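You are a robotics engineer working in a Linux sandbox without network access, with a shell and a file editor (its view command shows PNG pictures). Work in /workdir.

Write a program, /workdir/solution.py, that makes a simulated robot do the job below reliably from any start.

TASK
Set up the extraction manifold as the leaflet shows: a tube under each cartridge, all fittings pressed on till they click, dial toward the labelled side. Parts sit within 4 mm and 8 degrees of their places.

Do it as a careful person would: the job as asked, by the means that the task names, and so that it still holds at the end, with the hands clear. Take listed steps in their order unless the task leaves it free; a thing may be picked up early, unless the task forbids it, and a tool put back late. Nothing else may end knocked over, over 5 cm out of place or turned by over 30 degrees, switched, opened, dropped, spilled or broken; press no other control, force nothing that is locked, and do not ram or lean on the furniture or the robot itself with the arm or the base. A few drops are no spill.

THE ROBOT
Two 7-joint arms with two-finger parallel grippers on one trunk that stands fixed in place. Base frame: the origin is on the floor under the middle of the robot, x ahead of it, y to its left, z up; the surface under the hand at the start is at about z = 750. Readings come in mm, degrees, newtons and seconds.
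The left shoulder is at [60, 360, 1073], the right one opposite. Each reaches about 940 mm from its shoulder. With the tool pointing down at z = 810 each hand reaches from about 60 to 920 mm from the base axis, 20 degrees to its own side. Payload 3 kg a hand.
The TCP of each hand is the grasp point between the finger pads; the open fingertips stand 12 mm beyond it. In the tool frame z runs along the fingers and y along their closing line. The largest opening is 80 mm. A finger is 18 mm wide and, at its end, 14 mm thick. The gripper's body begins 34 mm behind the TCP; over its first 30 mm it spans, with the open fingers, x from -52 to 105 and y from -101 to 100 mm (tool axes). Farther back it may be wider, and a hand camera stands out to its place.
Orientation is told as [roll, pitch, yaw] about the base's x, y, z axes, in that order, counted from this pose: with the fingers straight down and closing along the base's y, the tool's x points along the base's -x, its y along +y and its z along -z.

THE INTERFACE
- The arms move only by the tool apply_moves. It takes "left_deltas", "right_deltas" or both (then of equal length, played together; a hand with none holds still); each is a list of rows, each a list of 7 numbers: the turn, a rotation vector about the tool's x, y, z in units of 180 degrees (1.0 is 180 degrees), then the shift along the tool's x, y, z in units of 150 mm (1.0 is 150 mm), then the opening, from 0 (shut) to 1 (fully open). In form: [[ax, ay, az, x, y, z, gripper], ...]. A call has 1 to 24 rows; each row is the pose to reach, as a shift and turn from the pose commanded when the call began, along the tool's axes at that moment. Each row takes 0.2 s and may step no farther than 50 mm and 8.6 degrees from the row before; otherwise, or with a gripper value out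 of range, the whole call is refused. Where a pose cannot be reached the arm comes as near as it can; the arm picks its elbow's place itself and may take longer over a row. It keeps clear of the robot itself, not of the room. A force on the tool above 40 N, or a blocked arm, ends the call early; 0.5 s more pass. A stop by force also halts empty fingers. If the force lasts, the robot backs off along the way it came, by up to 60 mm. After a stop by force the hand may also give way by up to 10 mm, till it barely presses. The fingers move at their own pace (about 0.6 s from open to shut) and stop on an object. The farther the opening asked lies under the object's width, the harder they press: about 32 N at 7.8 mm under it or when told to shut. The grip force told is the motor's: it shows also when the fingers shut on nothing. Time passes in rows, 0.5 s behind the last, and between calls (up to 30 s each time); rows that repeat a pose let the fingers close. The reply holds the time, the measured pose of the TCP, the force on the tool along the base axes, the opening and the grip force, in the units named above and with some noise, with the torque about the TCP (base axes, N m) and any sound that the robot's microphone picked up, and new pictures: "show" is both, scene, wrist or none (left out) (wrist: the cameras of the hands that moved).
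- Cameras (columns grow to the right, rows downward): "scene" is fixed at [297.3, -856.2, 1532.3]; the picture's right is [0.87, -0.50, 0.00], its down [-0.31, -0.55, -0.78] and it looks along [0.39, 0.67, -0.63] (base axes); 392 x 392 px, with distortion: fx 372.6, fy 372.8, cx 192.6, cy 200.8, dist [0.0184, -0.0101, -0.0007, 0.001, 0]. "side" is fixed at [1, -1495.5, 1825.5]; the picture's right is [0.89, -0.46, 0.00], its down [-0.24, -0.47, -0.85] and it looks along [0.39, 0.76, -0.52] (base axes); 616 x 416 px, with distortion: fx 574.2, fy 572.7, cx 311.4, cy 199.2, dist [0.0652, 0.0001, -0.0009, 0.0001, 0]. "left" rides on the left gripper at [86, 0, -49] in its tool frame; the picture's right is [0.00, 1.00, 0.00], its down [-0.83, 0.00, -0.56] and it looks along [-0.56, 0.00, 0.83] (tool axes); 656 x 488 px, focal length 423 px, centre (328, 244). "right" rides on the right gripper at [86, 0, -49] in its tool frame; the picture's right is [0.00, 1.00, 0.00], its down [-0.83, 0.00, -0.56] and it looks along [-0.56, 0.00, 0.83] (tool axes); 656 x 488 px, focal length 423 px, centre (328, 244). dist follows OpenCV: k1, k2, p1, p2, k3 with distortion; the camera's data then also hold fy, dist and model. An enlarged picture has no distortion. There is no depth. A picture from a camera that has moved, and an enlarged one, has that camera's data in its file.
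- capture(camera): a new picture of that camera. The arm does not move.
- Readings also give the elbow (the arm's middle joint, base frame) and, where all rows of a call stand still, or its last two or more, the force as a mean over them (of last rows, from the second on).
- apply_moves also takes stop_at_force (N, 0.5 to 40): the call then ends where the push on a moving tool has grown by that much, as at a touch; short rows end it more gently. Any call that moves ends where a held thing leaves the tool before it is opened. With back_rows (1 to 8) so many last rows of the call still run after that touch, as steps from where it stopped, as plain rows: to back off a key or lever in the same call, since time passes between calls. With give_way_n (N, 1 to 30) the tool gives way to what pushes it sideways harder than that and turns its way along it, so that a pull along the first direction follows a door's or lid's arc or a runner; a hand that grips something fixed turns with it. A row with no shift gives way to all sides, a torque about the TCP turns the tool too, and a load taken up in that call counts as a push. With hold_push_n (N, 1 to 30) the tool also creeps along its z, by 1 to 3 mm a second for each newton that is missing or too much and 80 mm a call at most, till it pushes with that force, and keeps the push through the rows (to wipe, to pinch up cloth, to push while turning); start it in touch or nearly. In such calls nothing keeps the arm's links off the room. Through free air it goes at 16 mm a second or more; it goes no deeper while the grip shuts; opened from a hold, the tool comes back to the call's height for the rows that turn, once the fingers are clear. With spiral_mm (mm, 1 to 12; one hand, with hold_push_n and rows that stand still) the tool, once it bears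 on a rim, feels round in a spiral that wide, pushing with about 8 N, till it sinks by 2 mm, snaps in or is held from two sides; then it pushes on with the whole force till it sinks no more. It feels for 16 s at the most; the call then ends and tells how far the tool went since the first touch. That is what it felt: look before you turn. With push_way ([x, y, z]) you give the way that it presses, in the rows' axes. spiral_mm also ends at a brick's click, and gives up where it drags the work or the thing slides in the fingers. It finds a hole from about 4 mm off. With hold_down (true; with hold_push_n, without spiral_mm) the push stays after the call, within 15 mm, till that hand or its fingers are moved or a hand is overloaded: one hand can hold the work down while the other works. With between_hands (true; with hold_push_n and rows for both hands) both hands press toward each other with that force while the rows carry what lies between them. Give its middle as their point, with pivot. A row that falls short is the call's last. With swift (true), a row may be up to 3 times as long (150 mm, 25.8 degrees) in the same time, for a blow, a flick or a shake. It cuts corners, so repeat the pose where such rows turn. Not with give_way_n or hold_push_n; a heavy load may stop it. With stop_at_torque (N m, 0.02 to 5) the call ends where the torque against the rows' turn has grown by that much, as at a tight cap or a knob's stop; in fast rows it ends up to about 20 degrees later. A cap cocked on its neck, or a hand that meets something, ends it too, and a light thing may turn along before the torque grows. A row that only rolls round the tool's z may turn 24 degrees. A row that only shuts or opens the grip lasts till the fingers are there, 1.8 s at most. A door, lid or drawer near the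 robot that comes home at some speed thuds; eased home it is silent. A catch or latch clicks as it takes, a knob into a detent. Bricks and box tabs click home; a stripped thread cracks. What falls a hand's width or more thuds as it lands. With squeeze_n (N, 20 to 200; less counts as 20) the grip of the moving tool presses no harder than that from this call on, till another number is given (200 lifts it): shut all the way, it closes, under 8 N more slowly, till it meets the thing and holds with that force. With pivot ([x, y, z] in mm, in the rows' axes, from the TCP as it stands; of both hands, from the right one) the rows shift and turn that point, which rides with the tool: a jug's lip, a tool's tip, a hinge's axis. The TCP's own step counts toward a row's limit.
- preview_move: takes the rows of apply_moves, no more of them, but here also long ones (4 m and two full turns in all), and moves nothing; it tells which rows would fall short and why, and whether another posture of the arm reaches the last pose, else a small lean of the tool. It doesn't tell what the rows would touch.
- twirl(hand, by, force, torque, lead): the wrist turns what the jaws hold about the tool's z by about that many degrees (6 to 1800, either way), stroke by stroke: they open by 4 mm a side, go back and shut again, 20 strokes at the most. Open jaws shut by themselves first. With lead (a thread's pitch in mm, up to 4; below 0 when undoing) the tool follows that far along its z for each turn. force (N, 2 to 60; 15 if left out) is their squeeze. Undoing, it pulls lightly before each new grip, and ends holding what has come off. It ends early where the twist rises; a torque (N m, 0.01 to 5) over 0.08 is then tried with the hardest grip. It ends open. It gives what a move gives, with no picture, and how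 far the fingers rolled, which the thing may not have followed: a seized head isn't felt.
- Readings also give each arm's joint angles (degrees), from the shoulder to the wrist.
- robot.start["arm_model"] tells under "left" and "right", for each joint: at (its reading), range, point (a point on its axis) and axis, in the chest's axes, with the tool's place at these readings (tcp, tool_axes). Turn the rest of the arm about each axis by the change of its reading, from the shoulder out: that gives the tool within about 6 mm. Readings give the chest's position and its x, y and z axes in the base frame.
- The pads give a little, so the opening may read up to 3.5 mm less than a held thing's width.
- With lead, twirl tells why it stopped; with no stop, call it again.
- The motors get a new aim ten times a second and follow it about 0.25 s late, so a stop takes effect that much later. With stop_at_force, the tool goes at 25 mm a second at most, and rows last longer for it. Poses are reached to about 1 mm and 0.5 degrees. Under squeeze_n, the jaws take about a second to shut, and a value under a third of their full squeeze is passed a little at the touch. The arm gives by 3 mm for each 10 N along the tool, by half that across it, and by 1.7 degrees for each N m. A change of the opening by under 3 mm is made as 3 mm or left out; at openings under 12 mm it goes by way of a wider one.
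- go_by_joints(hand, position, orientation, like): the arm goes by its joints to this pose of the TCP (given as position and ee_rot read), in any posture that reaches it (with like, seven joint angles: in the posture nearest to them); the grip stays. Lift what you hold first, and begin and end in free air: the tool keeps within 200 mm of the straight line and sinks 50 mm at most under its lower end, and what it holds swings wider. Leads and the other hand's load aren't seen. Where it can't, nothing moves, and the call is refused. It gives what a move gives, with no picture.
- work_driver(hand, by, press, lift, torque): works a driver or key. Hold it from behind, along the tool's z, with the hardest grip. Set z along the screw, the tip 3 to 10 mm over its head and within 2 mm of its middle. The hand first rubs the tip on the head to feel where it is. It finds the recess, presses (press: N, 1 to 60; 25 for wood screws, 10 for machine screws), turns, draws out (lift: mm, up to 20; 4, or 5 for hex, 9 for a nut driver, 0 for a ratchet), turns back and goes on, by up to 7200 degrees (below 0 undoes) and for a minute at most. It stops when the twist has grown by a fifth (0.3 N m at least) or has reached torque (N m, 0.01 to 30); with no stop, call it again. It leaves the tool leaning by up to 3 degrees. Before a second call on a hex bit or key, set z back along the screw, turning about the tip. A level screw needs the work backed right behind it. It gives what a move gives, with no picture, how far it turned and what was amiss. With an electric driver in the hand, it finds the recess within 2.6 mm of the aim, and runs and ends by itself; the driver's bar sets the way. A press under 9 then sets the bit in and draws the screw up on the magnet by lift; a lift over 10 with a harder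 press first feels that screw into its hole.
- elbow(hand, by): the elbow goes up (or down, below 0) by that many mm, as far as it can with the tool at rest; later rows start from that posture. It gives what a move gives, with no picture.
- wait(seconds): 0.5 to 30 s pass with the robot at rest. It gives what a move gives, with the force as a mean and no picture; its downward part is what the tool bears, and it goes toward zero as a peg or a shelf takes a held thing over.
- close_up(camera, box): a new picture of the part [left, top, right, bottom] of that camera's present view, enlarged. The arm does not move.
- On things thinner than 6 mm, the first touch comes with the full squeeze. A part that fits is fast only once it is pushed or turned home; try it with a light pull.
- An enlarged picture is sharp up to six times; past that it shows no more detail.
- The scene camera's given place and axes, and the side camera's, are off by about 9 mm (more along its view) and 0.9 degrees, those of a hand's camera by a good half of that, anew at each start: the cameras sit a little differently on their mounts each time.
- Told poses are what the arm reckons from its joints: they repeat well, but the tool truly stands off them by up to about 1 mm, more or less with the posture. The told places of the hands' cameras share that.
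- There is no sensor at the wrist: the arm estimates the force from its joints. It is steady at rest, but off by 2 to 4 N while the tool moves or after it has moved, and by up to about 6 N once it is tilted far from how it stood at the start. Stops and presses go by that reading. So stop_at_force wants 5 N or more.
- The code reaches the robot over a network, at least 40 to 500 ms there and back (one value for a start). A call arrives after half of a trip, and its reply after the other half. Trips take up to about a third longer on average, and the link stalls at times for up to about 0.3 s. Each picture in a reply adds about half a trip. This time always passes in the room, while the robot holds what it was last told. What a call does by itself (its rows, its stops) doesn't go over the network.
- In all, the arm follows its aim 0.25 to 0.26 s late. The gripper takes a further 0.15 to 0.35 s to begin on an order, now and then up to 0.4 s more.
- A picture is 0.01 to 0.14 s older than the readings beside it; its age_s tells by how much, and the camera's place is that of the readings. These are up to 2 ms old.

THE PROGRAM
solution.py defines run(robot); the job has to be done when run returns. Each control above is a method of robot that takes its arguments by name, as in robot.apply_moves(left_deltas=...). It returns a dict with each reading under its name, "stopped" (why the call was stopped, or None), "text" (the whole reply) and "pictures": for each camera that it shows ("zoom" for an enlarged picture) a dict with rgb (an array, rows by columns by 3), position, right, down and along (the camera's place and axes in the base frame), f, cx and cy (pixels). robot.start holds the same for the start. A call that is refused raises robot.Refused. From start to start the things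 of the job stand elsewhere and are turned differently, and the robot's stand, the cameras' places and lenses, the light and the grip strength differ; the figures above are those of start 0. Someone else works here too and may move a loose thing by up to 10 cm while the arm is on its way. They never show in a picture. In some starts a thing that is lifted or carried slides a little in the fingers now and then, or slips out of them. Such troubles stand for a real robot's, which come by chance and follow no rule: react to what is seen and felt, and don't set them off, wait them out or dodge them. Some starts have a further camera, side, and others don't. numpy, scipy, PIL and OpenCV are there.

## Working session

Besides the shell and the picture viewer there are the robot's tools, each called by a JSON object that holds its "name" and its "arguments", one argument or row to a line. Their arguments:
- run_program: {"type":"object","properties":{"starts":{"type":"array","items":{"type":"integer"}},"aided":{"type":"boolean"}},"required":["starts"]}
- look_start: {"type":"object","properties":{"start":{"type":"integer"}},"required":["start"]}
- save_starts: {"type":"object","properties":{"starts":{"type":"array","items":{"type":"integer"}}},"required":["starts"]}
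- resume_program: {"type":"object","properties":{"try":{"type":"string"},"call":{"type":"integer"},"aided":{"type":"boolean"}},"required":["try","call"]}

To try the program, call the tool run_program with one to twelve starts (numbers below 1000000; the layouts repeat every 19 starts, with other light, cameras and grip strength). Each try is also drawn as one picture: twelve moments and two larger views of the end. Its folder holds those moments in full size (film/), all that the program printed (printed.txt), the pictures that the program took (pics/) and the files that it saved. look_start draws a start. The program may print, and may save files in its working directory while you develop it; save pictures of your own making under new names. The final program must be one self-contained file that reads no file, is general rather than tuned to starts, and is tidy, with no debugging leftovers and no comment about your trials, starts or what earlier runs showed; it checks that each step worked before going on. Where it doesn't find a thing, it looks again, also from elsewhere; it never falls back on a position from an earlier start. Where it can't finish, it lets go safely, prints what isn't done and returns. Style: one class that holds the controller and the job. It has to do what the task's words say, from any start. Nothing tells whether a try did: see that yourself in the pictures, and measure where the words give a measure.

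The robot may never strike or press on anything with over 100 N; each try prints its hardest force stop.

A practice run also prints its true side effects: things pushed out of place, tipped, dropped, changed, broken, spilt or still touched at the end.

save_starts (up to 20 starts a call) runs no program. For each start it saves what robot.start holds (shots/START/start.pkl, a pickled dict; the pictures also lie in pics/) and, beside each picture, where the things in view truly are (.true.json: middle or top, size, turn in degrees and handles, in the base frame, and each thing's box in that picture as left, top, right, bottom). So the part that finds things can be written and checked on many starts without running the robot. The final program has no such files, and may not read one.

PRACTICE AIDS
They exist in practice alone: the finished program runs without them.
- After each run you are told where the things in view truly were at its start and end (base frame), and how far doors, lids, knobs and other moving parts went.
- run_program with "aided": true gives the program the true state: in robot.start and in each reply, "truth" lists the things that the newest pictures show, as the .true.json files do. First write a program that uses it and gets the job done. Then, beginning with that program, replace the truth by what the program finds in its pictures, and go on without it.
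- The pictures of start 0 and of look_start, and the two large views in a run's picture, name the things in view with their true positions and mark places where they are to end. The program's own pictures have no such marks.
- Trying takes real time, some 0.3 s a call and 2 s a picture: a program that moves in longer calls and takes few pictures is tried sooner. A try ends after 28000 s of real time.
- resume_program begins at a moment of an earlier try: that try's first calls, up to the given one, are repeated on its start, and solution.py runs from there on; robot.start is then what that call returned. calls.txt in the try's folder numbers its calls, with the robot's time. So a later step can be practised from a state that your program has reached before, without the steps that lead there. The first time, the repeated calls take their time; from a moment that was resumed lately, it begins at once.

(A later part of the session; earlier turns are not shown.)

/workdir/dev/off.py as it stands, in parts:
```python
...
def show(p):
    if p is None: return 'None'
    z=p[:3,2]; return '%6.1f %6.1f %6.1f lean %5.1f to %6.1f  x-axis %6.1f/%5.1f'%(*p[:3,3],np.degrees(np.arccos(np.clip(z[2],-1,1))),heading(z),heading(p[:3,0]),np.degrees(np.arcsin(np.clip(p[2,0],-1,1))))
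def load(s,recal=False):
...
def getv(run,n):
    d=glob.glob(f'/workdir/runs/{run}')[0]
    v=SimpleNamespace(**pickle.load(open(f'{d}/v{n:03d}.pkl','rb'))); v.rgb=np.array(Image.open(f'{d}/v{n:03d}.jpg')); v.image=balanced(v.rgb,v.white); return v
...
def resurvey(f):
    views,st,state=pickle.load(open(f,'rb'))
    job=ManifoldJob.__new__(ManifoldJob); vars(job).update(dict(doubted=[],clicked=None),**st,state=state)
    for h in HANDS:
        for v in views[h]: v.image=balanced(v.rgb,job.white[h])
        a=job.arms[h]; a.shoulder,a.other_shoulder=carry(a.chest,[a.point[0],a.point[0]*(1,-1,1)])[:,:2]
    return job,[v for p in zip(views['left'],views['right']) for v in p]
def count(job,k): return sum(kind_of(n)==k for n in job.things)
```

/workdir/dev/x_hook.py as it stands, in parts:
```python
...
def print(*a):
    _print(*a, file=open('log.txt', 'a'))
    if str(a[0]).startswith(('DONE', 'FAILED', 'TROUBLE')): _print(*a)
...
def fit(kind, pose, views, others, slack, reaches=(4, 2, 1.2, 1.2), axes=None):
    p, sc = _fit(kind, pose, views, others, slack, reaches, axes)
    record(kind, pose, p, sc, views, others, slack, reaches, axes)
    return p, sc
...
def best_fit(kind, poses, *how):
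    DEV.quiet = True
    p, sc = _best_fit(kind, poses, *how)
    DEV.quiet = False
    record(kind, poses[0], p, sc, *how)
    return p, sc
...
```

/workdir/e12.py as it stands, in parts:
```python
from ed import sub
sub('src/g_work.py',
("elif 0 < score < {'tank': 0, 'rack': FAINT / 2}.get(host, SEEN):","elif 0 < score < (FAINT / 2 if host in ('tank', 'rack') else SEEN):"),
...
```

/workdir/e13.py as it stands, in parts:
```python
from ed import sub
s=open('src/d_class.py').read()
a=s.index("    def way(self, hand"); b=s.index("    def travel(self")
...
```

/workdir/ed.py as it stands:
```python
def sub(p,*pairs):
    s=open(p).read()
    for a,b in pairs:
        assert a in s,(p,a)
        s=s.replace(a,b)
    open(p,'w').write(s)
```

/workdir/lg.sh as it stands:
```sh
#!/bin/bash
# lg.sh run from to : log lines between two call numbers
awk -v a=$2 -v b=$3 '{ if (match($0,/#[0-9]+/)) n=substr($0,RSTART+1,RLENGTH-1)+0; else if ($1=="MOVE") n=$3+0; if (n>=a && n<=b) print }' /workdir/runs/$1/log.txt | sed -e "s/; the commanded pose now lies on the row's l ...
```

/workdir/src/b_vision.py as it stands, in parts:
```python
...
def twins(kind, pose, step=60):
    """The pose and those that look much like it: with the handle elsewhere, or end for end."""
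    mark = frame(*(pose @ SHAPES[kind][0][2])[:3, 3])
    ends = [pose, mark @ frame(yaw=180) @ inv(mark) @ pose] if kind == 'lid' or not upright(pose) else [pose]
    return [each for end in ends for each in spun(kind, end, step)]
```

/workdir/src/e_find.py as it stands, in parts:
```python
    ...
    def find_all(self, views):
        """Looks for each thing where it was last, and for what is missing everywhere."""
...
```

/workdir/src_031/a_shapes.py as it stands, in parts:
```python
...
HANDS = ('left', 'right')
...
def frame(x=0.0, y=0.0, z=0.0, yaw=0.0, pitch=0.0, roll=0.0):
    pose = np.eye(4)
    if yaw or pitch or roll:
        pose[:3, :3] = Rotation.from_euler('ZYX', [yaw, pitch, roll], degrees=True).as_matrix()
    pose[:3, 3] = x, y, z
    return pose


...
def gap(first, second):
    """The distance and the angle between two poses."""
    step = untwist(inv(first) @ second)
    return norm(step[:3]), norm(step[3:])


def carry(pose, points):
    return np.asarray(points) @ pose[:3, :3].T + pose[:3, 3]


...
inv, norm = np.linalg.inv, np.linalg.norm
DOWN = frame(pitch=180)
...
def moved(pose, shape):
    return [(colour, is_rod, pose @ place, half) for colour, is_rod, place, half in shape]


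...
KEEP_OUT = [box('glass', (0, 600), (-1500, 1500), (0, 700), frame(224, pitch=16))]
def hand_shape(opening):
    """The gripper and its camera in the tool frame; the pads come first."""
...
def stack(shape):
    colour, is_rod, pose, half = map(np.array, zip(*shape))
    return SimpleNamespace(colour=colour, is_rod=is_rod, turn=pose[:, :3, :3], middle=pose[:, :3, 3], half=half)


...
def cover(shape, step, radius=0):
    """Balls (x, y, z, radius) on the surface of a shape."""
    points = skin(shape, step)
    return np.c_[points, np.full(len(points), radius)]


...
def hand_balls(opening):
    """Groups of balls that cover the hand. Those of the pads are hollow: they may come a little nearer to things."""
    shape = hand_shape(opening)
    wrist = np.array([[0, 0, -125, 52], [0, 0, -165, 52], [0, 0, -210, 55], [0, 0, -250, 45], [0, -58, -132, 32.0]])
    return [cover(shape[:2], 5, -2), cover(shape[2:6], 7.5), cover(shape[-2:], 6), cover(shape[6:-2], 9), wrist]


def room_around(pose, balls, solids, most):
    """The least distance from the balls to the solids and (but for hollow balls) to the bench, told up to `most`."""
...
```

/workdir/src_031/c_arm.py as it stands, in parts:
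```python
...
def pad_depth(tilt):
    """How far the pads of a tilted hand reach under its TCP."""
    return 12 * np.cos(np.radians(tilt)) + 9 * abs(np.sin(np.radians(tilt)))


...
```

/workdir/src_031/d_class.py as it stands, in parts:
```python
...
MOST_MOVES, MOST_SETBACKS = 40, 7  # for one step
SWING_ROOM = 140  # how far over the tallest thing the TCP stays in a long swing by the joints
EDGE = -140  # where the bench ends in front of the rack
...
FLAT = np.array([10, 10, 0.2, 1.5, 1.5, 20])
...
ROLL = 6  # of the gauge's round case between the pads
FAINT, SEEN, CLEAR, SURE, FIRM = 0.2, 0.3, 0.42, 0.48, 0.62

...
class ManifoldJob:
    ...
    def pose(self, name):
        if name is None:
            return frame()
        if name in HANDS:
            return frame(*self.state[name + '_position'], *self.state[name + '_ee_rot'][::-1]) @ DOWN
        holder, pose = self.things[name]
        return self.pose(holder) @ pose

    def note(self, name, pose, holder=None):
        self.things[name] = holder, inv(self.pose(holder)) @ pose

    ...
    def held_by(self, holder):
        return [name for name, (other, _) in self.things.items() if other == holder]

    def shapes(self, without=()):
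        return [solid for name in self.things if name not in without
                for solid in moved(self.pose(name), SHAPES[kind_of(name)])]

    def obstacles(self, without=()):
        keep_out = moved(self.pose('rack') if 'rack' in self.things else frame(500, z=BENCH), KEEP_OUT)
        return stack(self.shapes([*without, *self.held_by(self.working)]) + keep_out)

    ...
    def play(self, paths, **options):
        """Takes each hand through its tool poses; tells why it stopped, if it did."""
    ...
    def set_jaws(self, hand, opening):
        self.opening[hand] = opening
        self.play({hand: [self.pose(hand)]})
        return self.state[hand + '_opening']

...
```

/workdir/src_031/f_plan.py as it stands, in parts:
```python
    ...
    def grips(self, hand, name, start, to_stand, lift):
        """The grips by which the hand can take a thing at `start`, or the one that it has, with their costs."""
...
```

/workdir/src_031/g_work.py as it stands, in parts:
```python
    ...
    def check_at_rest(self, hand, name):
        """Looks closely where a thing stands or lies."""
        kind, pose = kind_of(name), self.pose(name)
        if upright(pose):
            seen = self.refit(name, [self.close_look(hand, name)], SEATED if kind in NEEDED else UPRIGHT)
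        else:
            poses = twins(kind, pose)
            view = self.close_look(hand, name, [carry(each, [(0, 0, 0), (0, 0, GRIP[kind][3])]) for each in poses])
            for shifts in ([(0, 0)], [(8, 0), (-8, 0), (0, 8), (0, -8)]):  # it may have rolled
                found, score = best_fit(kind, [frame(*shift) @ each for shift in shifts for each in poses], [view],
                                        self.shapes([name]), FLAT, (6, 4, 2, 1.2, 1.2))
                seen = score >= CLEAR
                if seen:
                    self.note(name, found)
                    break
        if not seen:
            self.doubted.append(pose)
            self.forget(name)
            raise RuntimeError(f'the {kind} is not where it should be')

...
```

View /workdir/v.png

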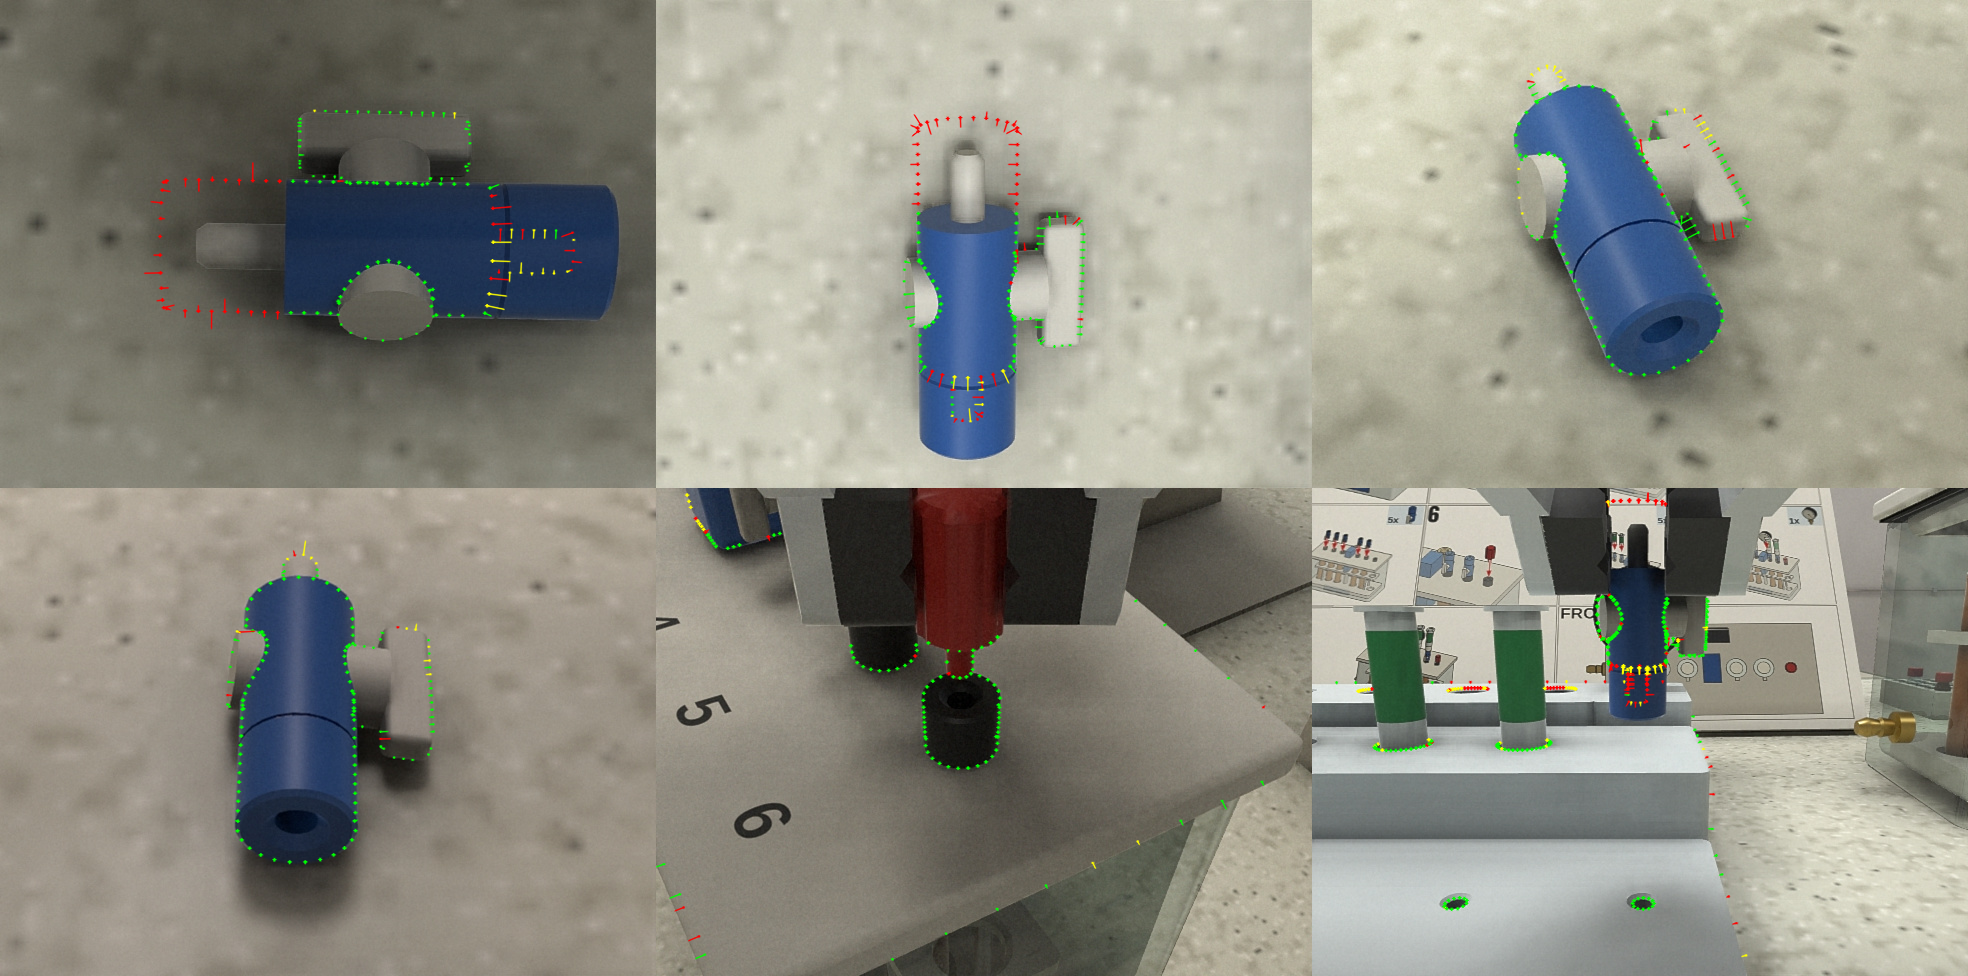

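```bash
cd /workdir && export OMP_NUM_THREADS=1 && cat > n15.py <<'E'
exec(open('/workdir/dev/off.py').read())
for n in (350,354):
    v=getv('031_start211',n); f=v.fits[0]; print(f.keys())
    p0=f.get('start',f.get('first')); print(show(p0),'|',show(f['pose']))
    for sh in [(0,0),(8,0),(-8,0),(0,8),(0,-8)]:
        print(sh,' '.join('%.2f'%fit('stopcock',frame(*sh)@p,[v],f['others'],FLAT,(6,4,2,1.2,1.2))[1] for p in twins('stopcock',p0)))
    p,s=best_fit('stopcock',[frame(*sh)@p for sh in [(8,0),(-8,0),(0,8),(0,-8)] for p in twins('stopcock',p0)],[v],f['others'],FLAT,(6,4,2,1.2,1.2)); print(show(p),s)
E
python n15.py; cat dev/x_hook.py | head -80
```

```text
dict_keys(['kind', 'before', 'pose', 'score', 'others', 'slack', 'reaches', 'axes'])
None |  481.5   51.7  756.0 lean  90.0 to   89.2  x-axis  179.2/ 11.9

# ================= development hook
import sys, pickle, base64, zlib, time, traceback
from PIL import Image
np.set_printoptions(suppress=True, precision=1, linewidth=200)
DEV = SimpleNamespace(calls=0, pics=0, job=None, move=0, quiet=False, skip=False, troubles=0, most=10, watch=0, truth='')
_print = print
def print(*a):
    _print(*a, file=open('log.txt', 'a'))
    if str(a[0]).startswith(('DONE', 'FAILED', 'TROUBLE')): _print(*a)
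def _tl(T):
    y, p, r = Rotation.from_matrix((T @ DOWN)[:3, :3]).as_euler('ZYX', degrees=True)
    return '%.0f/%.0f' % (y, p) + ('r%.0f' % r if abs(r) > 3 else '')
class Spy:
    def __init__(self, robot):
        self.robot, self.start, self.Refused = robot, robot.start, robot.Refused
    def __getattr__(self, what):
        def call(**kw):
            try: r = getattr(self.robot, what)(**kw)
            except self.Refused as e:
                print('      refused', what, str(e)[:100], np.array(kw.get('like', 0))); raise
            DEV.calls += 1
            if what in ('capture', 'close_up', 'preview_move'): return r
            hand = kw.get('hand') or ('left' if 'left_deltas' in kw else 'right')
            opts = {k: v for k, v in kw.items() if 'deltas' not in k and k not in ('hand', 'position', 'orientation', 'like')}
            extra = {k: v for k, v in r.items() if not k.startswith(('left', 'right', 'chest', 'stopped')) and k not in ('pictures', 'text', 'time_s', 'stopped', 'truth')}
            if DEV.watch and what == 'go_by_joints' or DEV.watch > 1:
                Image.fromarray(self.robot.close_up(camera='scene', box=[96, 96, 330, 330])['pictures']['zoom']['rgb']).save('w%03d.jpg' % DEV.calls)
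            if what == 'go_by_joints': print('      joints', np.array(r[hand + '_joint angles']), 'asked', np.array(kw['like']))
            if abs(r[hand + '_ft_force'][2]) > 3.9: extra['T'] = r[hand + '_torque']
            print('   #%d t%.0f %s %s n%d %s p%s F%s o%.1f g%.0f %s %s' % (DEV.calls, r['time_s'], hand[0], what[:5], len(kw.get(hand + '_deltas', ())), opts or '', np.array(r[hand + '_position']),
                  np.array(r[hand + '_ft_force']), r[hand + '_opening'], r[hand + '_grip_force'], (r['stopped'] or '').replace('the force on the tool changed by as much as was asked', 'FORCE').replace('; the commanded pose is now the measured one', '')[:150], extra or ''))
            if DEV.truth:
                t = self.robot.capture(camera='scene')['truth']
                print('      truth', [(e['name'][-9:], *np.round(e['centre'], 1).tolist()) for e in (t['things'] if isinstance(t, dict) else t) if DEV.truth in e['name']])
            if 'hold_push_n' in kw or 'click' in r['text'] or 'thud' in r['text']: print('TEXT', repr([l for l in r['text'].split('\n') if not l.startswith(('left', 'right', 'chest', 'time_s'))]))
            return r
        return call
_fit = fit
def fit(kind, pose, views, others, slack, reaches=(4, 2, 1.2, 1.2), axes=None):
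    p, sc = _fit(kind, pose, views, others, slack, reaches, axes)
    record(kind, pose, p, sc, views, others, slack, reaches, axes)
    return p, sc
def record(kind, pose, p, sc, views, others, slack, reaches=(4, 2, 1.2, 1.2), axes=None):
    if hasattr(views[-1], 'fits') and not DEV.quiet:
        views = views[-1:]
        views[0].fits.append(dict(kind=kind, before=pose, pose=p, score=sc, others=others, slack=slack, reaches=reaches, axes=axes))
        print('  fit v%d %s %.2f d%s r%s' % (views[0].number, kind, sc, p[:3, 3] - pose[:3, 3], untwist(p @ inv(pose))[3:]))
        pickle.dump({k: v for k, v in vars(views[0]).items() if k not in ('image', 'rgb')}, open('v%03d.pkl' % views[0].number, 'wb'))
_best_fit = best_fit
def best_fit(kind, poses, *how):
    DEV.quiet = True
    p, sc = _best_fit(kind, poses, *how)
    DEV.quiet = False
    record(kind, poses[0], p, sc, *how)
    return p, sc
def report(self, trouble):
    print('TROUBLE step %d call %d' % (len(self.placed), DEV.calls), str(trouble)[:110])
    if type(trouble) is not RuntimeError: print('TROUBLE is', repr(trouble)[:100], traceback.format_exc().splitlines()[-6:-1])
    DEV.troubles += 1
    if DEV.troubles > DEV.most: raise KeyboardInterrupt('too many')
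ManifoldJob.report = report
_survey = ManifoldJob.survey
def survey(self):
    if DEV.skip: return
    _survey(self)
    print('  found', {k: sum(kind_of(n) == k for n in self.things) for k in [*NEEDED, *STANDING]})
ManifoldJob.survey = survey
_free = ManifoldJob.free_hand
def free_hand(self):
    if not DEV.skip: _free(self)
ManifoldJob.free_hand = free_hand
_overview = ManifoldJob.overview
def overview(self):
    views = _overview(self)
    if self.surveys:
        pickle.dump(({h: [SimpleNamespace(**{k: x for k, x in vars(v).items() if k != 'image'}) for v in views[h]] for h in HANDS},
                     {k: v for k, v in vars(self).items() if k not in ('robot', 'state')}, {k: v for k, v in self.state.items() if k != 'pictures'}), open('survey%04d.pkl' % DEV.calls, 'wb'))
    return views
ManifoldJob.overview = overviewTraceback (most recent call last):
  File "/workdir/n15.py", line 6, in <module>
    print(sh,' '.join('%.2f'%fit('stopcock',frame(*sh)@p,[v],f['others'],FLAT,(6,4,2,1.2,1.2))[1] for p in twins('stopcock',p0)))
                                                                                                           ~~~~~^^^^^^^^^^^^^^^
  File "<string>", line 555, in twins
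ValueError: matmul: Input operand 0 does not have enough dimensions (has 0, gufunc core with signature (n?,k),(k,m?)->(n?,m?) requires 1)
```

```bash
cd /workdir && export OMP_NUM_THREADS=1 && sed -i "s/f.get('start',f.get('first'))/f['before']/" n15.py && python n15.py; python - <<'E'
import glob,re,numpy as np,collections
# scores of close looks at lying things
S=collections.defaultdict(list)
import pickle
for d in sorted(glob.glob('/workdir/runs/02[7-9]_*')+glob.glob('/workdir/runs/03*')):
    for f in glob.glob(d+'/v*.pkl'):
        try: v=pickle.load(open(f,'rb'))
        except Exception: continue
        for x in v['fits']:
            if len(x['reaches'])==5 and x['reaches'][0]==6: S[x['kind']].append((round(x['score'],2),f[14:]))
for k,v in S.items(): v.sort(); print(k,len(v),np.percentile([a for a,_ in v],[1,5,25,50]),v[:14])
E
```

```text
dict_keys(['kind', 'before', 'pose', 'score', 'others', 'slack', 'reaches', 'axes'])
 481.9   96.3  756.0 lean  90.0 to  -90.4  x-axis  179.6/ 13.8 |  481.5   51.7  756.0 lean  90.0 to   89.2  x-axis  179.2/ 11.9
(0, 0) 0.26 0.26 0.26 0.31 0.33 0.27 0.52 0.37 0.21 0.55 0.54 0.27
(8, 0) 0.16 0.16 0.15 0.15 0.19 0.16 0.20 0.11 0.17 0.25 0.16 0.22
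(-8, 0) 0.17 0.10 0.05 0.11 0.17 0.05 0.08 0.24 0.14 0.13 0.25 0.17
(0, 8) 0.21 0.13 0.20 0.18 0.15 0.26 0.21 0.23 0.18 0.23 0.24 0.24
(0, -8) 0.88 0.88 0.55 0.84 0.82 0.73 0.62 0.57 0.65 0.63 0.63 0.59
 482.0   85.7  756.1 lean  90.2 to  -90.9  x-axis  179.2/ 11.4 0.8805283993281872
dict_keys(['kind', 'before', 'pose', 'score', 'others', 'slack', 'reaches', 'axes'])
 481.5   51.7  756.0 lean  90.0 to   89.2  x-axis  179.2/ 11.9 |  482.7   50.5  756.0 lean  89.9 to   89.0  x-axis  179.1/ 13.0
(0, 0) 0.51 0.51 0.26 0.46 0.35 0.21 0.25 0.25 0.21 0.27 0.21 0.23
(8, 0) 0.07 0.16 0.10 0.13 0.16 0.20 0.17 0.11 0.25 0.16 0.20 0.22
(-8, 0) 0.14 0.15 0.10 0.08 0.23 0.12 0.11 0.08 0.14 0.02 0.11 0.14
(0, 8) 0.19 0.19 0.20 0.18 0.18 0.17 0.17 0.17 0.18 0.21 0.21 0.18
(0, -8) 0.57 0.53 0.51 0.54 0.50 0.53 0.75 0.56 0.82 0.83 0.55 0.63
 483.3   84.5  756.1 lean  90.2 to  -91.0  x-axis  179.1/ 12.6 0.8221325792705645
cartridge 221 [0.052 0.12  0.76  0.8  ] [(0.05, '028_start171/v605.pkl'), (0.05, '028_start175/v492.pkl'), (0.05, '028_start175/v492.pkl'), (0.06, '027_start157/v462.pkl'), (0.07, '030_start198/v509.pkl'), (0.08, '027_start157/v462.pkl'), (0.08, '029_start181/v121.pkl'), (0.08, '031_start208/v050.pkl'), (0.09, '030_start192/v495.pkl'), (0.11, '028_start170/v051.pkl'), (0.12, '028_start177/v409.pkl'), (0.12, '031_start204/v099.pkl'), (0.13, '027_start157/v610.pkl'), (0.13, '030_start190/v629.pkl')]
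stopcock 703 [0.0306 0.76   0.8    0.83  ] [(0.01, '028_start176/v194.pkl'), (0.01, '030_start200/v388.pkl'), (0.02, '027_start154/v205.pkl'), (0.02, '028_start176/v194.pkl'), (0.02, '029_start189/v316.pkl'), (0.03, '027_start148/v401.pkl'), (0.03, '029_start189/v316.pkl'), (0.03, '030_start200/v388.pkl'), (0.06, '027_start154/v205.pkl'), (0.06, '028_start172/v457.pkl'), (0.08, '027_start148/v401.pkl'), (0.08, '028_start172/v457.pkl'), (0.15, '029_start181/v406.pkl'), (0.16, '029_start189/v447.pkl')]
plug 129 [0.01  0.014 0.79  0.81 ] [(0.01, '027_start151/v491.pkl'), (0.01, '027_start151/v491.pkl'), (0.01, '028_start173/v033.pkl'), (0.01, '028_start174/v023.pkl'), (0.01, '028_start174/v023.pkl'), (0.01, '030_start195/v371.pkl'), (0.01, '030_start195/v371.pkl'), (0.02, '028_start173/v033.pkl'), (0.02, '030_start196/v020.pkl'), (0.03, '030_start196/v020.pkl'), (0.23, '027_start164/v484.pkl'), (0.72, '030_start192/v383.pkl'), (0.72, '031_start203/v407.pkl'), (0.75, '028_start177/v026.pkl')]
gauge 9 [0.0516 0.058  0.57   0.61  ] [(0.05, '028_start176/v631.pkl'), (0.07, '028_start176/v631.pkl'), (0.57, '028_start173/v584.pkl'), (0.61, '028_start167/v620.pkl'), (0.61, '028_start173/v588.pkl'), (0.62, '028_start167/v609.pkl'), (0.63, '028_start176/v654.pkl'), (0.66, '028_start173/v576.pkl'), (0.74, '028_start167/v625.pkl')]
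```

```bash
cd /workdir && export OMP_NUM_THREADS=1 && python - <<'E'
from ed import sub
sub('src/g_work.py',
('''            for shifts in ([(0, 0)], [(8, 0), (-8, 0), (0, 8), (0, -8)]):  # it may have rolled
''','''            for shifts in ([(0, 0)], [(0, 0), (8, 0), (-8, 0), (0, 8), (0, -8)]):  # it may have rolled
'''),
('''                seen = score >= CLEAR
                if seen:
                    self.note(name, found)
                    break
''','''                if score >= EXACT:
                    break
            self.note(name, found)
            seen = score >= CLEAR
'''))
sub('src/d_class.py',('FAINT, SEEN, CLEAR, SURE, FIRM = 0.2, 0.3, 0.42, 0.48, 0.62','FAINT, SEEN, CLEAR, SURE, FIRM, EXACT = 0.2, 0.3, 0.42, 0.48, 0.62, 0.7'))
E
python - <<'E'
import glob,re,numpy as np,collections
import pickle
S=collections.defaultdict(list); J=collections.defaultdict(list)
for d in sorted(glob.glob('/workdir/runs/02[4-9]_*')+glob.glob('/workdir/runs/03*')):
    for f in glob.glob(d+'/v*.pkl'):
        try: v=pickle.load(open(f,'rb'))
        except Exception: continue
        for x in v['fits']:
            if len(x['reaches'])==5 and x['reaches'][0]==6 and 0.3<x['score']<0.72 and x['kind']!='gauge': S[x['kind']].append((round(x['score'],2),f[14:-4]))
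for k,v in S.items(): v.sort(); print(k,len(v),v)
E
for d in runs/02[7-9]_* runs/03*; do grep -h TROUBLE $d/log.txt | sed 's/TROUBLE step [0-9]* call [0-9]* //' | sort -u; done | cut -c1-70 | sort | uniq -c | sort -rn
```

```text
cartridge 20 [(0.35, '025_start142/v500'), (0.47, '025_start147/v099'), (0.55, '027_start161/v530'), (0.63, '030_start199/v525'), (0.64, '029_start187/v546'), (0.65, '024_start125/v529'), (0.66, '026_start166/v647'), (0.66, '028_start171/v609'), (0.66, '028_start177/v399'), (0.68, '031_start210/v565'), (0.69, '029_start180/v515'), (0.69, '031_start206/v556'), (0.7, '024_start125/v483'), (0.7, '024_start125/v519'), (0.7, '026_start159/v470'), (0.71, '027_start161/v568'), (0.71, '029_start187/v537'), (0.72, '025_start136/v548'), (0.72, '029_start181/v584'), (0.72, '030_start201/v559')]
plug 3 [(0.63, '024_start133/v051'), (0.71, '025_start143/v571'), (0.72, '031_start203/v407')]
stopcock 9 [(0.5, '031_start211/v354'), (0.52, '031_start211/v350'), (0.6, '029_start187/v380'), (0.63, '027_start154/v269'), (0.63, '031_start193/v198'), (0.7, '025_start137/v323'), (0.71, '027_start154/v271'), (0.71, '027_start154/v273'), (0.71, '028_start177/v304')]
     18 a thing has slipped out of the jaws
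      6 the stopcock is not where it should be
      5 the plug is not where it should be
      5 the cartridge is not where it should be
      3 the stopcock does not go in
      3 the hand met something on its way to the stopcock
      3 no gauge is to be seen
      2 the tank is not where it was
      2 the stopcock was missed
      2 the right arm does not get there
      2 the plug does not go in
      2 the gauge does not go in
      2 no stopcock is to be seen
      2 no gauge can be reached
      1 the stopcock is not where it was
      1 the stopcock is not seen in the jaws
      1 the plug was missed
      1 the left arm does not get there
      1 the gauge is not where it should be
      1 the cartridge is not seen in the jaws
      1 no tube can be reached
      1 no lid can be reached
```

```bash
cd /workdir && export OMP_NUM_THREADS=1 && sed -n 1,153p src/c_arm.py | grep -n "def \|^[A-Z_]* =" ; sed -n 108,153p src/c_arm.py; ls runs/019_start102/survey* runs/027_start149/survey*
```

```text
3:def chain(arm, joints):
16:EASY_POSTURE = np.array([0, 10, 0, 110, 0, 65, -45.0])
17:STRAIN = np.array([0.1, 0.1, 1.5, 0.1, 0.4, 0.4, 0.1]) / 90 ** 2
18:OUT_OF_REACH = 100  # more strain than any posture has
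21:def strain(arm, joints):
27:def nearest_postures(arm, tools, joints, easing=0):
47:def postures(arm, tools):
65:def straight_legs(arm, first, last):
74:def filled_in(arm, corners):
82:def arm_balls(places, axes):
90:def glide(poses, shift, turn):
99:def looking(eye, target, yaw=None):
107:def room_at(tool, places, axes, body, solids, most):
117:GRIP = {'stopcock': (12, 27, 35, 37), 'plug': (12, 12, 26.5, 26), 'cartridge': (15.5, 44.5, 59, 76.5),
120:ROUND = ('plug', 'cartridge', 'tube')
121:STICKS = ('tube', 'cartridge')
122:JUTTING = {'stopcock': slice(3, 4), 'gauge': slice(3)}  # the handle and the stem, which the pads must clear
123:PLAY = 10  # how much wider than the thing the jaws open
126:def pad_depth(tilt):
131:def grip(take, width, cost, skew=0, held=None):
138:def standing_grips(kind):
    """The room round an arm: `body` covers its hand in the tool frame, `places` and `axes` are its joints'."""
    for pose, balls in [(tool, group) for group in body] + [(frame(), arm_balls(places, axes))]:
        most = room_around(pose, balls, solids, most) if most > 1 else most
    return most


# ---------------------------------------------------------------- grips

# The width in the jaws, the fingertips' height on a standing thing, the TCP's place along a lying one, its length.
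GRIP = {'stopcock': (12, 27, 35, 37), 'plug': (12, 12, 26.5, 26), 'cartridge': (15.5, 44.5, 59, 76.5),
        'tube': (16, 81, 88, 100), 'gauge': (42, 33, 45, 66), 'carrier': (14, 78, 0, 0), 'lid': (16, 30, 0, 0),
        'tank': (5, 105, 0, 0)}
ROUND = ('plug', 'cartridge', 'tube')
STICKS = ('tube', 'cartridge')
JUTTING = {'stopcock': slice(3, 4), 'gauge': slice(3)}  # the handle and the stem, which the pads must clear
PLAY = 10  # how much wider than the thing the jaws open


def pad_depth(tilt):
    """How far the pads of a tilted hand reach under its TCP."""
    return 12 * np.cos(np.radians(tilt)) + 9 * abs(np.sin(np.radians(tilt)))


def grip(take, width, cost, skew=0, held=None):
    """A way to take a thing: the tool in its frame before and after the jaws have shut, and what speaks against it."""
    slant = np.radians(abs(skew))
    return SimpleNamespace(take=take, held=take if held is None else held, width=width, cost=cost + slant * 2,
                           opening=round(width / np.cos(slant) + 18 * np.tan(slant)) + PLAY)


def standing_grips(kind):
    width, tips, middle, _ = GRIP[kind]
    tilts = (0, -12) if kind == 'stopcock' else (0, -8, 8, -16, 16, -25)
    if kind == 'tank':  # by its front wall
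        return [grip(frame(-45, z=tips + pad_depth(0), yaw=spin) @ DOWN, width, 0) for spin in (-90, 90)]
    if kind == 'gauge':  # by the rim of its case, or by dial and back
        return ([grip(frame(back, z=middle, roll=roll) @ frame(yaw=spin, pitch=tilt) @ DOWN, width,
                      abs(tilt) / 25 + abs(roll) / 30 + back / 20)
                 for spin in (0, 180) for tilt in tilts[:5] for roll in (0, -15, 15, -30, 30) for back in (0, 6)]
                + [grip(frame(z=middle + 5, yaw=spin, pitch=tilt) @ DOWN, 18, abs(tilt) / 25)
                   for spin in (-90, 90) for tilt in (*tilts, 25)])
    holds = [(tilt, 0) for tilt in tilts] + [(-25, 3)] * (kind == 'tube')
    return [grip(frame(z=tips + higher + pad_depth(tilt), yaw=spin, pitch=tilt) @ DOWN, width,
                 abs(tilt) / 25 + higher / 12)
            for spin in range(0, 360, 15 if kind in RACK_SEATS else 180) for tilt, higher in holds]

runs/019_start102/survey0428.pkl
runs/019_start102/survey0514.pkl
runs/019_start102/survey0530.pkl
runs/019_start102/survey0546.pkl
runs/019_start102/survey0562.pkl
runs/027_start149/survey0593.pkl
runs/027_start149/survey0609.pkl
runs/027_start149/survey0625.pkl
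runs/027_start149/survey0643.pkl
runs/027_start149/survey0661.pkl
runs/027_start149/survey0679.pkl
runs/027_start149/survey0697.pkl
```

```bash
cd /workdir && export OMP_NUM_THREADS=1 && cat > q8.py <<'E'
exec(open('/workdir/dev/off.py').read())
job,views=resurvey(sys.argv[1]); job.find_all(views); R=job.pose('rack')
g=[n for n in job.things if 'gauge' in n]
print('rack',show(R)); print('tank',show(inv(R)@job.pose('tank')))
for n in g: print('gauge',show(inv(R)@job.pose(n)),'case',carry(inv(R)@job.pose(n),(0,0,45)))
solids=job.obstacles(g)
ors=[frame(yaw=y)@frame(pitch=p,roll=r)@DOWN for y in range(0,360,15) for p in (0,-10,10,-20,20,-30,30,40,50) for r in (0,-15,15,-30,30)]
ors.sort(key=lambda o:o[2,2])
tip=cover(hand_shape(0)[:2],4)[:,:3]
def ok(tool,op):
    return all(room_around(tool,b,solids,3)>=2.5 for b in hand_balls(op)[::-1][1:]+hand_balls(op)[-1:])
ys=range(60,-200,-15)
print('    ',''.join('%4d'%y for y in ys))
for x in range(220,60,-15):
    row=''
    for y in ys:
        P=carry(R,(x,y,0))
        if room_around(frame(*P),np.array([[0,0,9,-1e-6]]),solids,9)<5: row+='   #'; continue
        c='.'
        for o in ors:
            T=R@o; T[:3,3]=0; pts=carry(T,tip); low=pts[pts[:,2]<pts[:,2].min()+3].mean(0)
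            T[:3,3]=P+(0,0,10)-[low[0],low[1],pts[:,2].min()]
            if ok(T,0): c='f'; break
        for o in ors if c=='f' else ():
            T=R@o; T[:3,3]=0; 
            if abs(T[2,1])>0.01: continue
            T[:3,3]=P+(0,0,3.8+pad_depth(np.degrees(np.arccos(-T[2,2]))))
            if ok(T,52): c='G'; break
        row+='   '+c
    print('%4d'%x,row,flush=True)
E
(timeout 500 python q8.py runs/027_start149/survey0593.pkl > /tmp/a.txt 2>&1 &); timeout 500 python q8.py runs/031_start204/survey0756.pkl; sleep 5; cat /tmp/a.txt
```

```text
rack  661.2   34.8  750.0 lean   0.0 to   -1.4  x-axis    0.0/ -0.0
tank   77.2 -204.3    0.1 lean   0.0 to -174.4  x-axis   -2.4/  0.0
gauge  217.2  -28.3    6.3 lean  65.5 to  113.6  x-axis  -66.2/ 65.5 case [200.85   9.19  24.94]
       60  45  30  15   0 -15 -30 -45 -60 -75 -90-105-120-135-150-165-180-195
 220    .   .   .   .   .   .   .   .   .   .   .   .   .   .   .   .   .   .
 205    .   .   .   .   .   .   f   .   .   .   .   .   .   .   .   .   .   .
 190    G   G   G   G   G   G   G   G   f   .   .   .   .   .   .   .   .   .
 175    #   #   #   #   #   #   .   f   f   G   G   f   .   .   .   .   .   .
 160    #   #   #   #   #   #   .   .   f   G   .   .   .   .   .   .   .   .
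 145    #   #   #   #   #   #   .   f   f   f   .   .   .   .   .   .   .   .
 130    #   #   #   #   #   #   .   G   f   .   .   #   #   #   #   #   #   #
 115    #   #   #   #   #   #   .   f   f   .   .   #   #   #   #   #   #   #
 100    #   #   #   #   #   #   .   f   .   .   .   #   #   #   #   #   #   #
  85    #   #   #   #   #   #   .   f   .   .   .   #   #   #   #   #   #   #
  70    #   #   #   #   #   #   .   G   .   .   .   #   #   #   #   #   #   #
rack  511.7  -66.9  750.0 lean   0.0 to  -46.2  x-axis    0.3/ -0.0
tank  108.5 -195.0    0.0 lean   0.0 to  120.7  x-axis   -0.5/  0.0
gauge  136.3  -86.9    9.0 lean  91.8 to   73.3  x-axis   60.3/ 88.2 case [149.23 -43.85   7.6 ]
       60  45  30  15   0 -15 -30 -45 -60 -75 -90-105-120-135-150-165-180-195
 220    .   .   .   .   .   .   .   .   .   .   .   .   .   .   .   .   .   .
 205    .   .   .   .   .   .   .   .   .   .   .   .   .   .   .   .   .   .
 190    G   G   G   .   .   .   .   .   .   .   .   .   .   .   .   .   .   .
 175    #   #   #   #   #   #   .   .   .   .   .   .   .   .   .   .   .   .
 160    #   #   #   #   #   #   .   .   .   .   #   #   #   #   #   #   #   #
 145    #   #   #   #   #   #   .   .   .   .   #   #   #   #   #   #   #   #
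 130    #   #   #   #   #   #   .   f   .   .   #   #   #   #   #   #   #   #
 115    #   #   #   #   #   #   .   f   .   .   #   #   #   #   #   #   #   #
 100    #   #   #   #   #   #   .   .   .   .   #   #   #   #   #   #   #   #
  85    #   #   #   #   #   #   .   .   .   .   #   #   #   #   #   #   #   #
  70    #   #   #   #   #   #   .   f   f   .   #   #   #   #   #   #   #   #
```

```bash
cd /workdir && export OMP_NUM_THREADS=1 && python - <<'E'
exec(open('/workdir/dev/off.py').read())
for d in sorted(glob.glob('runs/01[5-9]_*')+glob.glob('runs/0[23]*_*')):
    S=sorted(glob.glob(d+'/state*.pkl'))
    if len(S)<2: continue
    P=[]
    for f in S:
        try: st=pickle.load(open(f,'rb'))[1]
        except Exception: continue
        if 'rack' in st['things']: P.append(st['things']['rack'][1])
    if P:
        g=max(gap(P[0],p) for p in P)
        if g[0]>2.5: print(d,g)
E
grep -h "side effects" runs/*/printed.txt | head -3; python -c "
import json;t=json.load(open('/workdir/shots/0/pics/000_scene.true.json'));print([ (x['name']) for x in t['things']]); print([k for k in t])"
```

```text
runs/022_start118 (np.float64(9.646273105378901), np.float64(5.990495110642933))
runs/022_start119 (np.float64(2.7683780969398035), np.float64(0.2337669966236084))
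runs/025_start136 (np.float64(3.1937649762639047), np.float64(0.19555386904096564))
runs/027_start163 (np.float64(2.5437051143164036), np.float64(0.4836711001394403))
runs/030_start196 (np.float64(3.073002981437904), np.float64(0.7667848557350391))
runs/031_start211 (np.float64(2.5578899415633574), np.float64(0.48072217166366066))
['glass manifold tank', 'white tube carrier', 'white manifold lid', 'amber test tube', 'amber test tube', 'amber test tube', 'amber test tube', 'amber test tube', 'blue stopcock', 'green sorbent cartridge', 'blue stopcock', 'green sorbent cartridge', 'blue stopcock', 'green sorbent cartridge', 'blue stopcock', 'green sorbent cartridge']
['time_s', 'things']
```

```bash
cd /workdir && export OMP_NUM_THREADS=1 && cat > q9.py <<'E'
exec(open('/workdir/dev/off.py').read())
job,views=resurvey(sys.argv[1]); job.find_all(views); R=job.pose('rack')
job.spent=[]
def obstacles(without=()): return stack(job.shapes([*without,*job.held_by(job.working)])+moved(R,KEEP_OUT))
job.obstacles=obstacles
print('tank',show(inv(R)@job.pose('tank')))
for n in job.things:
    if 'gauge' in n: print('gauge',show(inv(R)@job.pose(n)),'case',carry(inv(R)@job.pose(n),(0,0,45))); G=n
for v in [(0,0),(-45,0),(0,45),(-32,32),(-80,0),(0,80),(-70,70),(0,130),(0,1000)]:
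    job.note('rack',R@frame(*v)); o=[]
    for to_stand in (True,False):
        o.append([len(job.grips(h,G,job.pose(G),to_stand,10)) for h in HANDS])
    print(v,o,flush=True)
E
for f in 027_start149/survey0593 031_start204/survey0756 019_start102/survey0514; do python q9.py runs/$f.pkl; done
```

```text
tank  108.5 -195.0    0.0 lean   0.0 to  120.7  x-axis   -0.5/  0.0
gauge  136.3  -86.9    9.0 lean  91.8 to   73.3  x-axis   60.3/ 88.2 case [149.23 -43.85   7.6 ]
(0, 0) [[0, 0], [0, 0]]
(-45, 0) [[0, 0], [0, 0]]
(0, 45) [[0, 0], [0, 0]]
(-32, 32) [[0, 0], [0, 0]]
(-80, 0) [[0, 0], [0, 0]]
(0, 80) [[0, 0], [0, 0]]
(-70, 70) [[0, 0], [0, 0]]
(0, 130) [[0, 0], [0, 0]]
(0, 1000) [[0, 0], [0, 0]]
tank   77.2 -204.3    0.1 lean   0.0 to -174.4  x-axis   -2.4/  0.0
gauge  217.2  -28.3    6.3 lean  65.5 to  113.6  x-axis  -66.2/ 65.5 case [200.85   9.19  24.94]
(0, 0) [[0, 0], [0, 0]]
(-45, 0) [[0, 0], [3, 0]]
(0, 45) [[0, 0], [0, 0]]
(-32, 32) [[0, 0], [0, 0]]
(-80, 0) [[0, 0], [3, 0]]
(0, 80) [[0, 0], [3, 0]]
(-70, 70) [[0, 0], [3, 0]]
(0, 130) [[0, 0], [3, 0]]
(0, 1000) [[0, 0], [3, 0]]
tank  114.2 -217.8    0.1 lean   0.0 to  155.0  x-axis   -0.2/  0.0
gauge  187.2 -130.8   35.2 lean 110.5 to   89.4  x-axis   87.5/ 69.4 case [187.66 -88.63  19.44]
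(0, 0) [[0, 0], [0, 0]]
(-45, 0) [[0, 0], [0, 0]]
(0, 45) [[0, 0], [0, 0]]
(-32, 32) [[0, 0], [0, 0]]
(-80, 0) [[0, 0], [0, 0]]
(0, 80) [[0, 0], [0, 0]]
(-70, 70) [[0, 0], [0, 0]]
(0, 130) [[0, 0], [0, 0]]
(0, 1000) [[0, 0], [0, 0]]
```

```bash
cd /workdir && export OMP_NUM_THREADS=1 && grep -n "TROUBLE" runs/030_start195/log.txt | head -3; c=$(grep TROUBLE runs/030_start195/log.txt | grep cartridge | head -1 | awk '{print $5}'); W=170 ./lg.sh 030_start195 $((c-22)) $((c+2)) | grep -v joints
```

```text
457:TROUBLE step 12 call 371 the plug is not where it should be
576:TROUBLE step 14 call 470 the cartridge is not where it should be
621:TROUBLE step 14 call 513 the stopcock is not where it was
 #449 t826 r n2 p[623.9 -15.3 981.5] F[ 0.7 -0.7 -0.3] o14.2 g45 
 fit v450 cartridge 0.86 d[-0. 0.1 -0. ] r[0.1 0. 0. ]
 fit v450 stopcock 0.77 d[-0.2 -0.2 0. ] r[-0. 0. -0.9]
 #451 t832 r n24 {F24} p[624.4 -15.3 969. ] F[ 1.7 -0.9 2. ] o14.2 g46 stopped in row 24: FORCE {'heard': 'snap'}
 #452 t833 r n1 p[623.7 -15.8 968.2] F[ 0.9 -0.7 -0.8] o37.3 g0 
 #453 t834 r n4 p[ 623.7 -15.6 1013.7] F[ 1. -1.1 -0.9] o37.3 g0 
 fit v454 cartridge 0.89 d[ 0.2 -0.1 0.2] r[-0.1 0.3 0.5]
MOVE call 454 t834 step 14: cartridge 2 right 90/0>86/0 to stopcock 4 [ 0. 0. 29.] cost 0.1 
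 #455 t839 r n13 sw p[580. 167.8 869.4] F[ 1.4 -0.6 -0.1] o26.3 g0 
 fit v456 cartridge 0.87 d[0.5 0.1 0. ] r[0.2 0.1 0.1]
 #457 t841 r n3 p[580.9 168.2 836.1] F[0.3 0.5 1.1] o26.3 g0 
 #458 t843 r n5 {F10} p[581.5 168.9 809.7] F[0.4 0.3 0.4] o26.3 g0 
 #459 t844 r n1 p[581.5 168.9 809.9] F[0.3 0.6 0.4] o14.6 g45 
 #460 t850 r n24 sw p[ 624.2 -43.7 1044.5] F[ 1.2 0.6 -0.8] o14.4 g45 
 #461 t852 r n2 sw p[624.3 -44. 992.7] F[ 1.6 0.5 -0.1] o14.4 g45 
 fit v462 cartridge 0.28 d[-0.1 0.2 -0.1] r[ 0.2 0.1 -0. ]
 fit v462 cartridge 0.81 d[ -0.3 0.4 -10.6] r[0.7 0.3 3. ]
 fit v462 cartridge 0.80 d[-0.1 0.1 -0.2] r[-0.1 0.2 1.3]
MOVE call 462 t852 step 14: cartridge 2 right 86/0>81/1 to stopcock 4 [ 0. 0. 29.] cost 0.0 
 #463 t856 r n11 sw p[ 623.7 -43.1 1006.7] F[ 0.5 -0.1 -0.5] o14.4 g46 
 fit v464 cartridge 0.75 d[-0.3 0.2 0.3] r[0.1 0.2 0. ]
 fit v464 stopcock 0.73 d[-1.5 0.4 0. ] r[-0. -0. -0.2]
 #465 t858 r n2 p[621.4 -41.9 994.2] F[-0.1 0.1 -1.2] o14.4 g45 
 fit v466 cartridge 0.80 d[-0.1 0. -0.2] r[0. 0.1 0. ]
 fit v466 stopcock 0.74 d[-1.6 0.3 0. ] r[-0. -0. -0.6]
 #467 t864 r n24 {F24} p[622.4 -42. 981. ] F[-0.2 -1.5 3.5] o14.4 g45 stopped in row 22: FORCE {'heard': 'snap'}
 #468 t865 r n1 p[621.6 -41.9 979.6] F[-0.3 -0.6 0.3] o37.3 g0 
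 #469 t867 r n4 p[ 621.2 -42. 1024.2] F[-0.4 -0.9 -3.4] o37.4 g0 
 fit v470 cartridge 0.07 d[ 0.3 -0.6 -0.3] r[ 0. 0. -0.]
 fit v470 cartridge 0.08 d[ 2.1 -0.6 -0. ] r[ 0. 0.1 -0.1]
TROUBLE step 14 call 470 the cartridge is not where it should be
 #471 t872 r n22 sw p[ 250. -679.6 1099.9] F[ 1.5 0.3 -2.6] o37.4 g0 
 #472 t875 l n10 sw p[ 430.5 116.2 1135. ] F[-0.5 2.5 1.4] o79.6 g0 {'heard': 'thud, thud'}
```

```bash
cd /workdir && python - <<'E'
import glob,re,numpy as np
rows=[]
for d in sorted(glob.glob('runs/02[2-9]_*')+glob.glob('runs/03*')):
    try: L=open(d+'/log.txt').read()
    except Exception: continue
    g=[int(x) for x in re.findall(r' o1[045]\.\d g(\d+)',L) if int(x)>15]
    if len(g)<50: continue
    o=[float(a) for a,b in re.findall(r' o(14\.\d|15\.\d) g(\d+)',L) if int(b)>15]
    rows.append((np.median(g),L.count('left the tool')>0,L.count('does not go in')>0,L.count('was missed')>0,np.median(o),L.count('{F33}')+L.count("'stop_at_force': 33")))
r=np.array(rows,float); print(len(r),np.percentile(r[:,0],[0,10,25,50,75,90,100]))
for a,b in ((0,31),(31,35),(35,40),(40,99)):
    s=r[(r[:,0]>=a)&(r[:,0]<b)]; print(a,b,len(s),s.mean(0).round(2))
E
```

```text
101 [28. 31. 33. 36. 38. 42. 45.]
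0 31 9 [28.44  0.    0.    0.   14.69  0.11]
31 35 34 [32.76  0.32  0.18  0.09 14.76  0.21]
35 40 35 [36.91  0.34  0.14  0.09 14.61  0.06]
40 99 23 [42.09  0.26  0.09  0.09 14.68  0.13]
```

```bash
cd /workdir && python - <<'E'
from ed import sub
sub('src/d_class.py',
('''        self.play({hand: [self.pose(hand)]})
''','''        self.play({hand: [self.pose(hand)]}, squeeze_n=SQUEEZE)
'''),
('''SWING_ROOM = 140''','''SQUEEZE = 33  # newtons: enough to press a fitting home, and easy on a cartridge's thin wall
SWING_ROOM = 140'''))
E
./mk.sh && python -c "import ast;ast.parse(open('/workdir/solution.py').read())"
```

```text
(no output)
```

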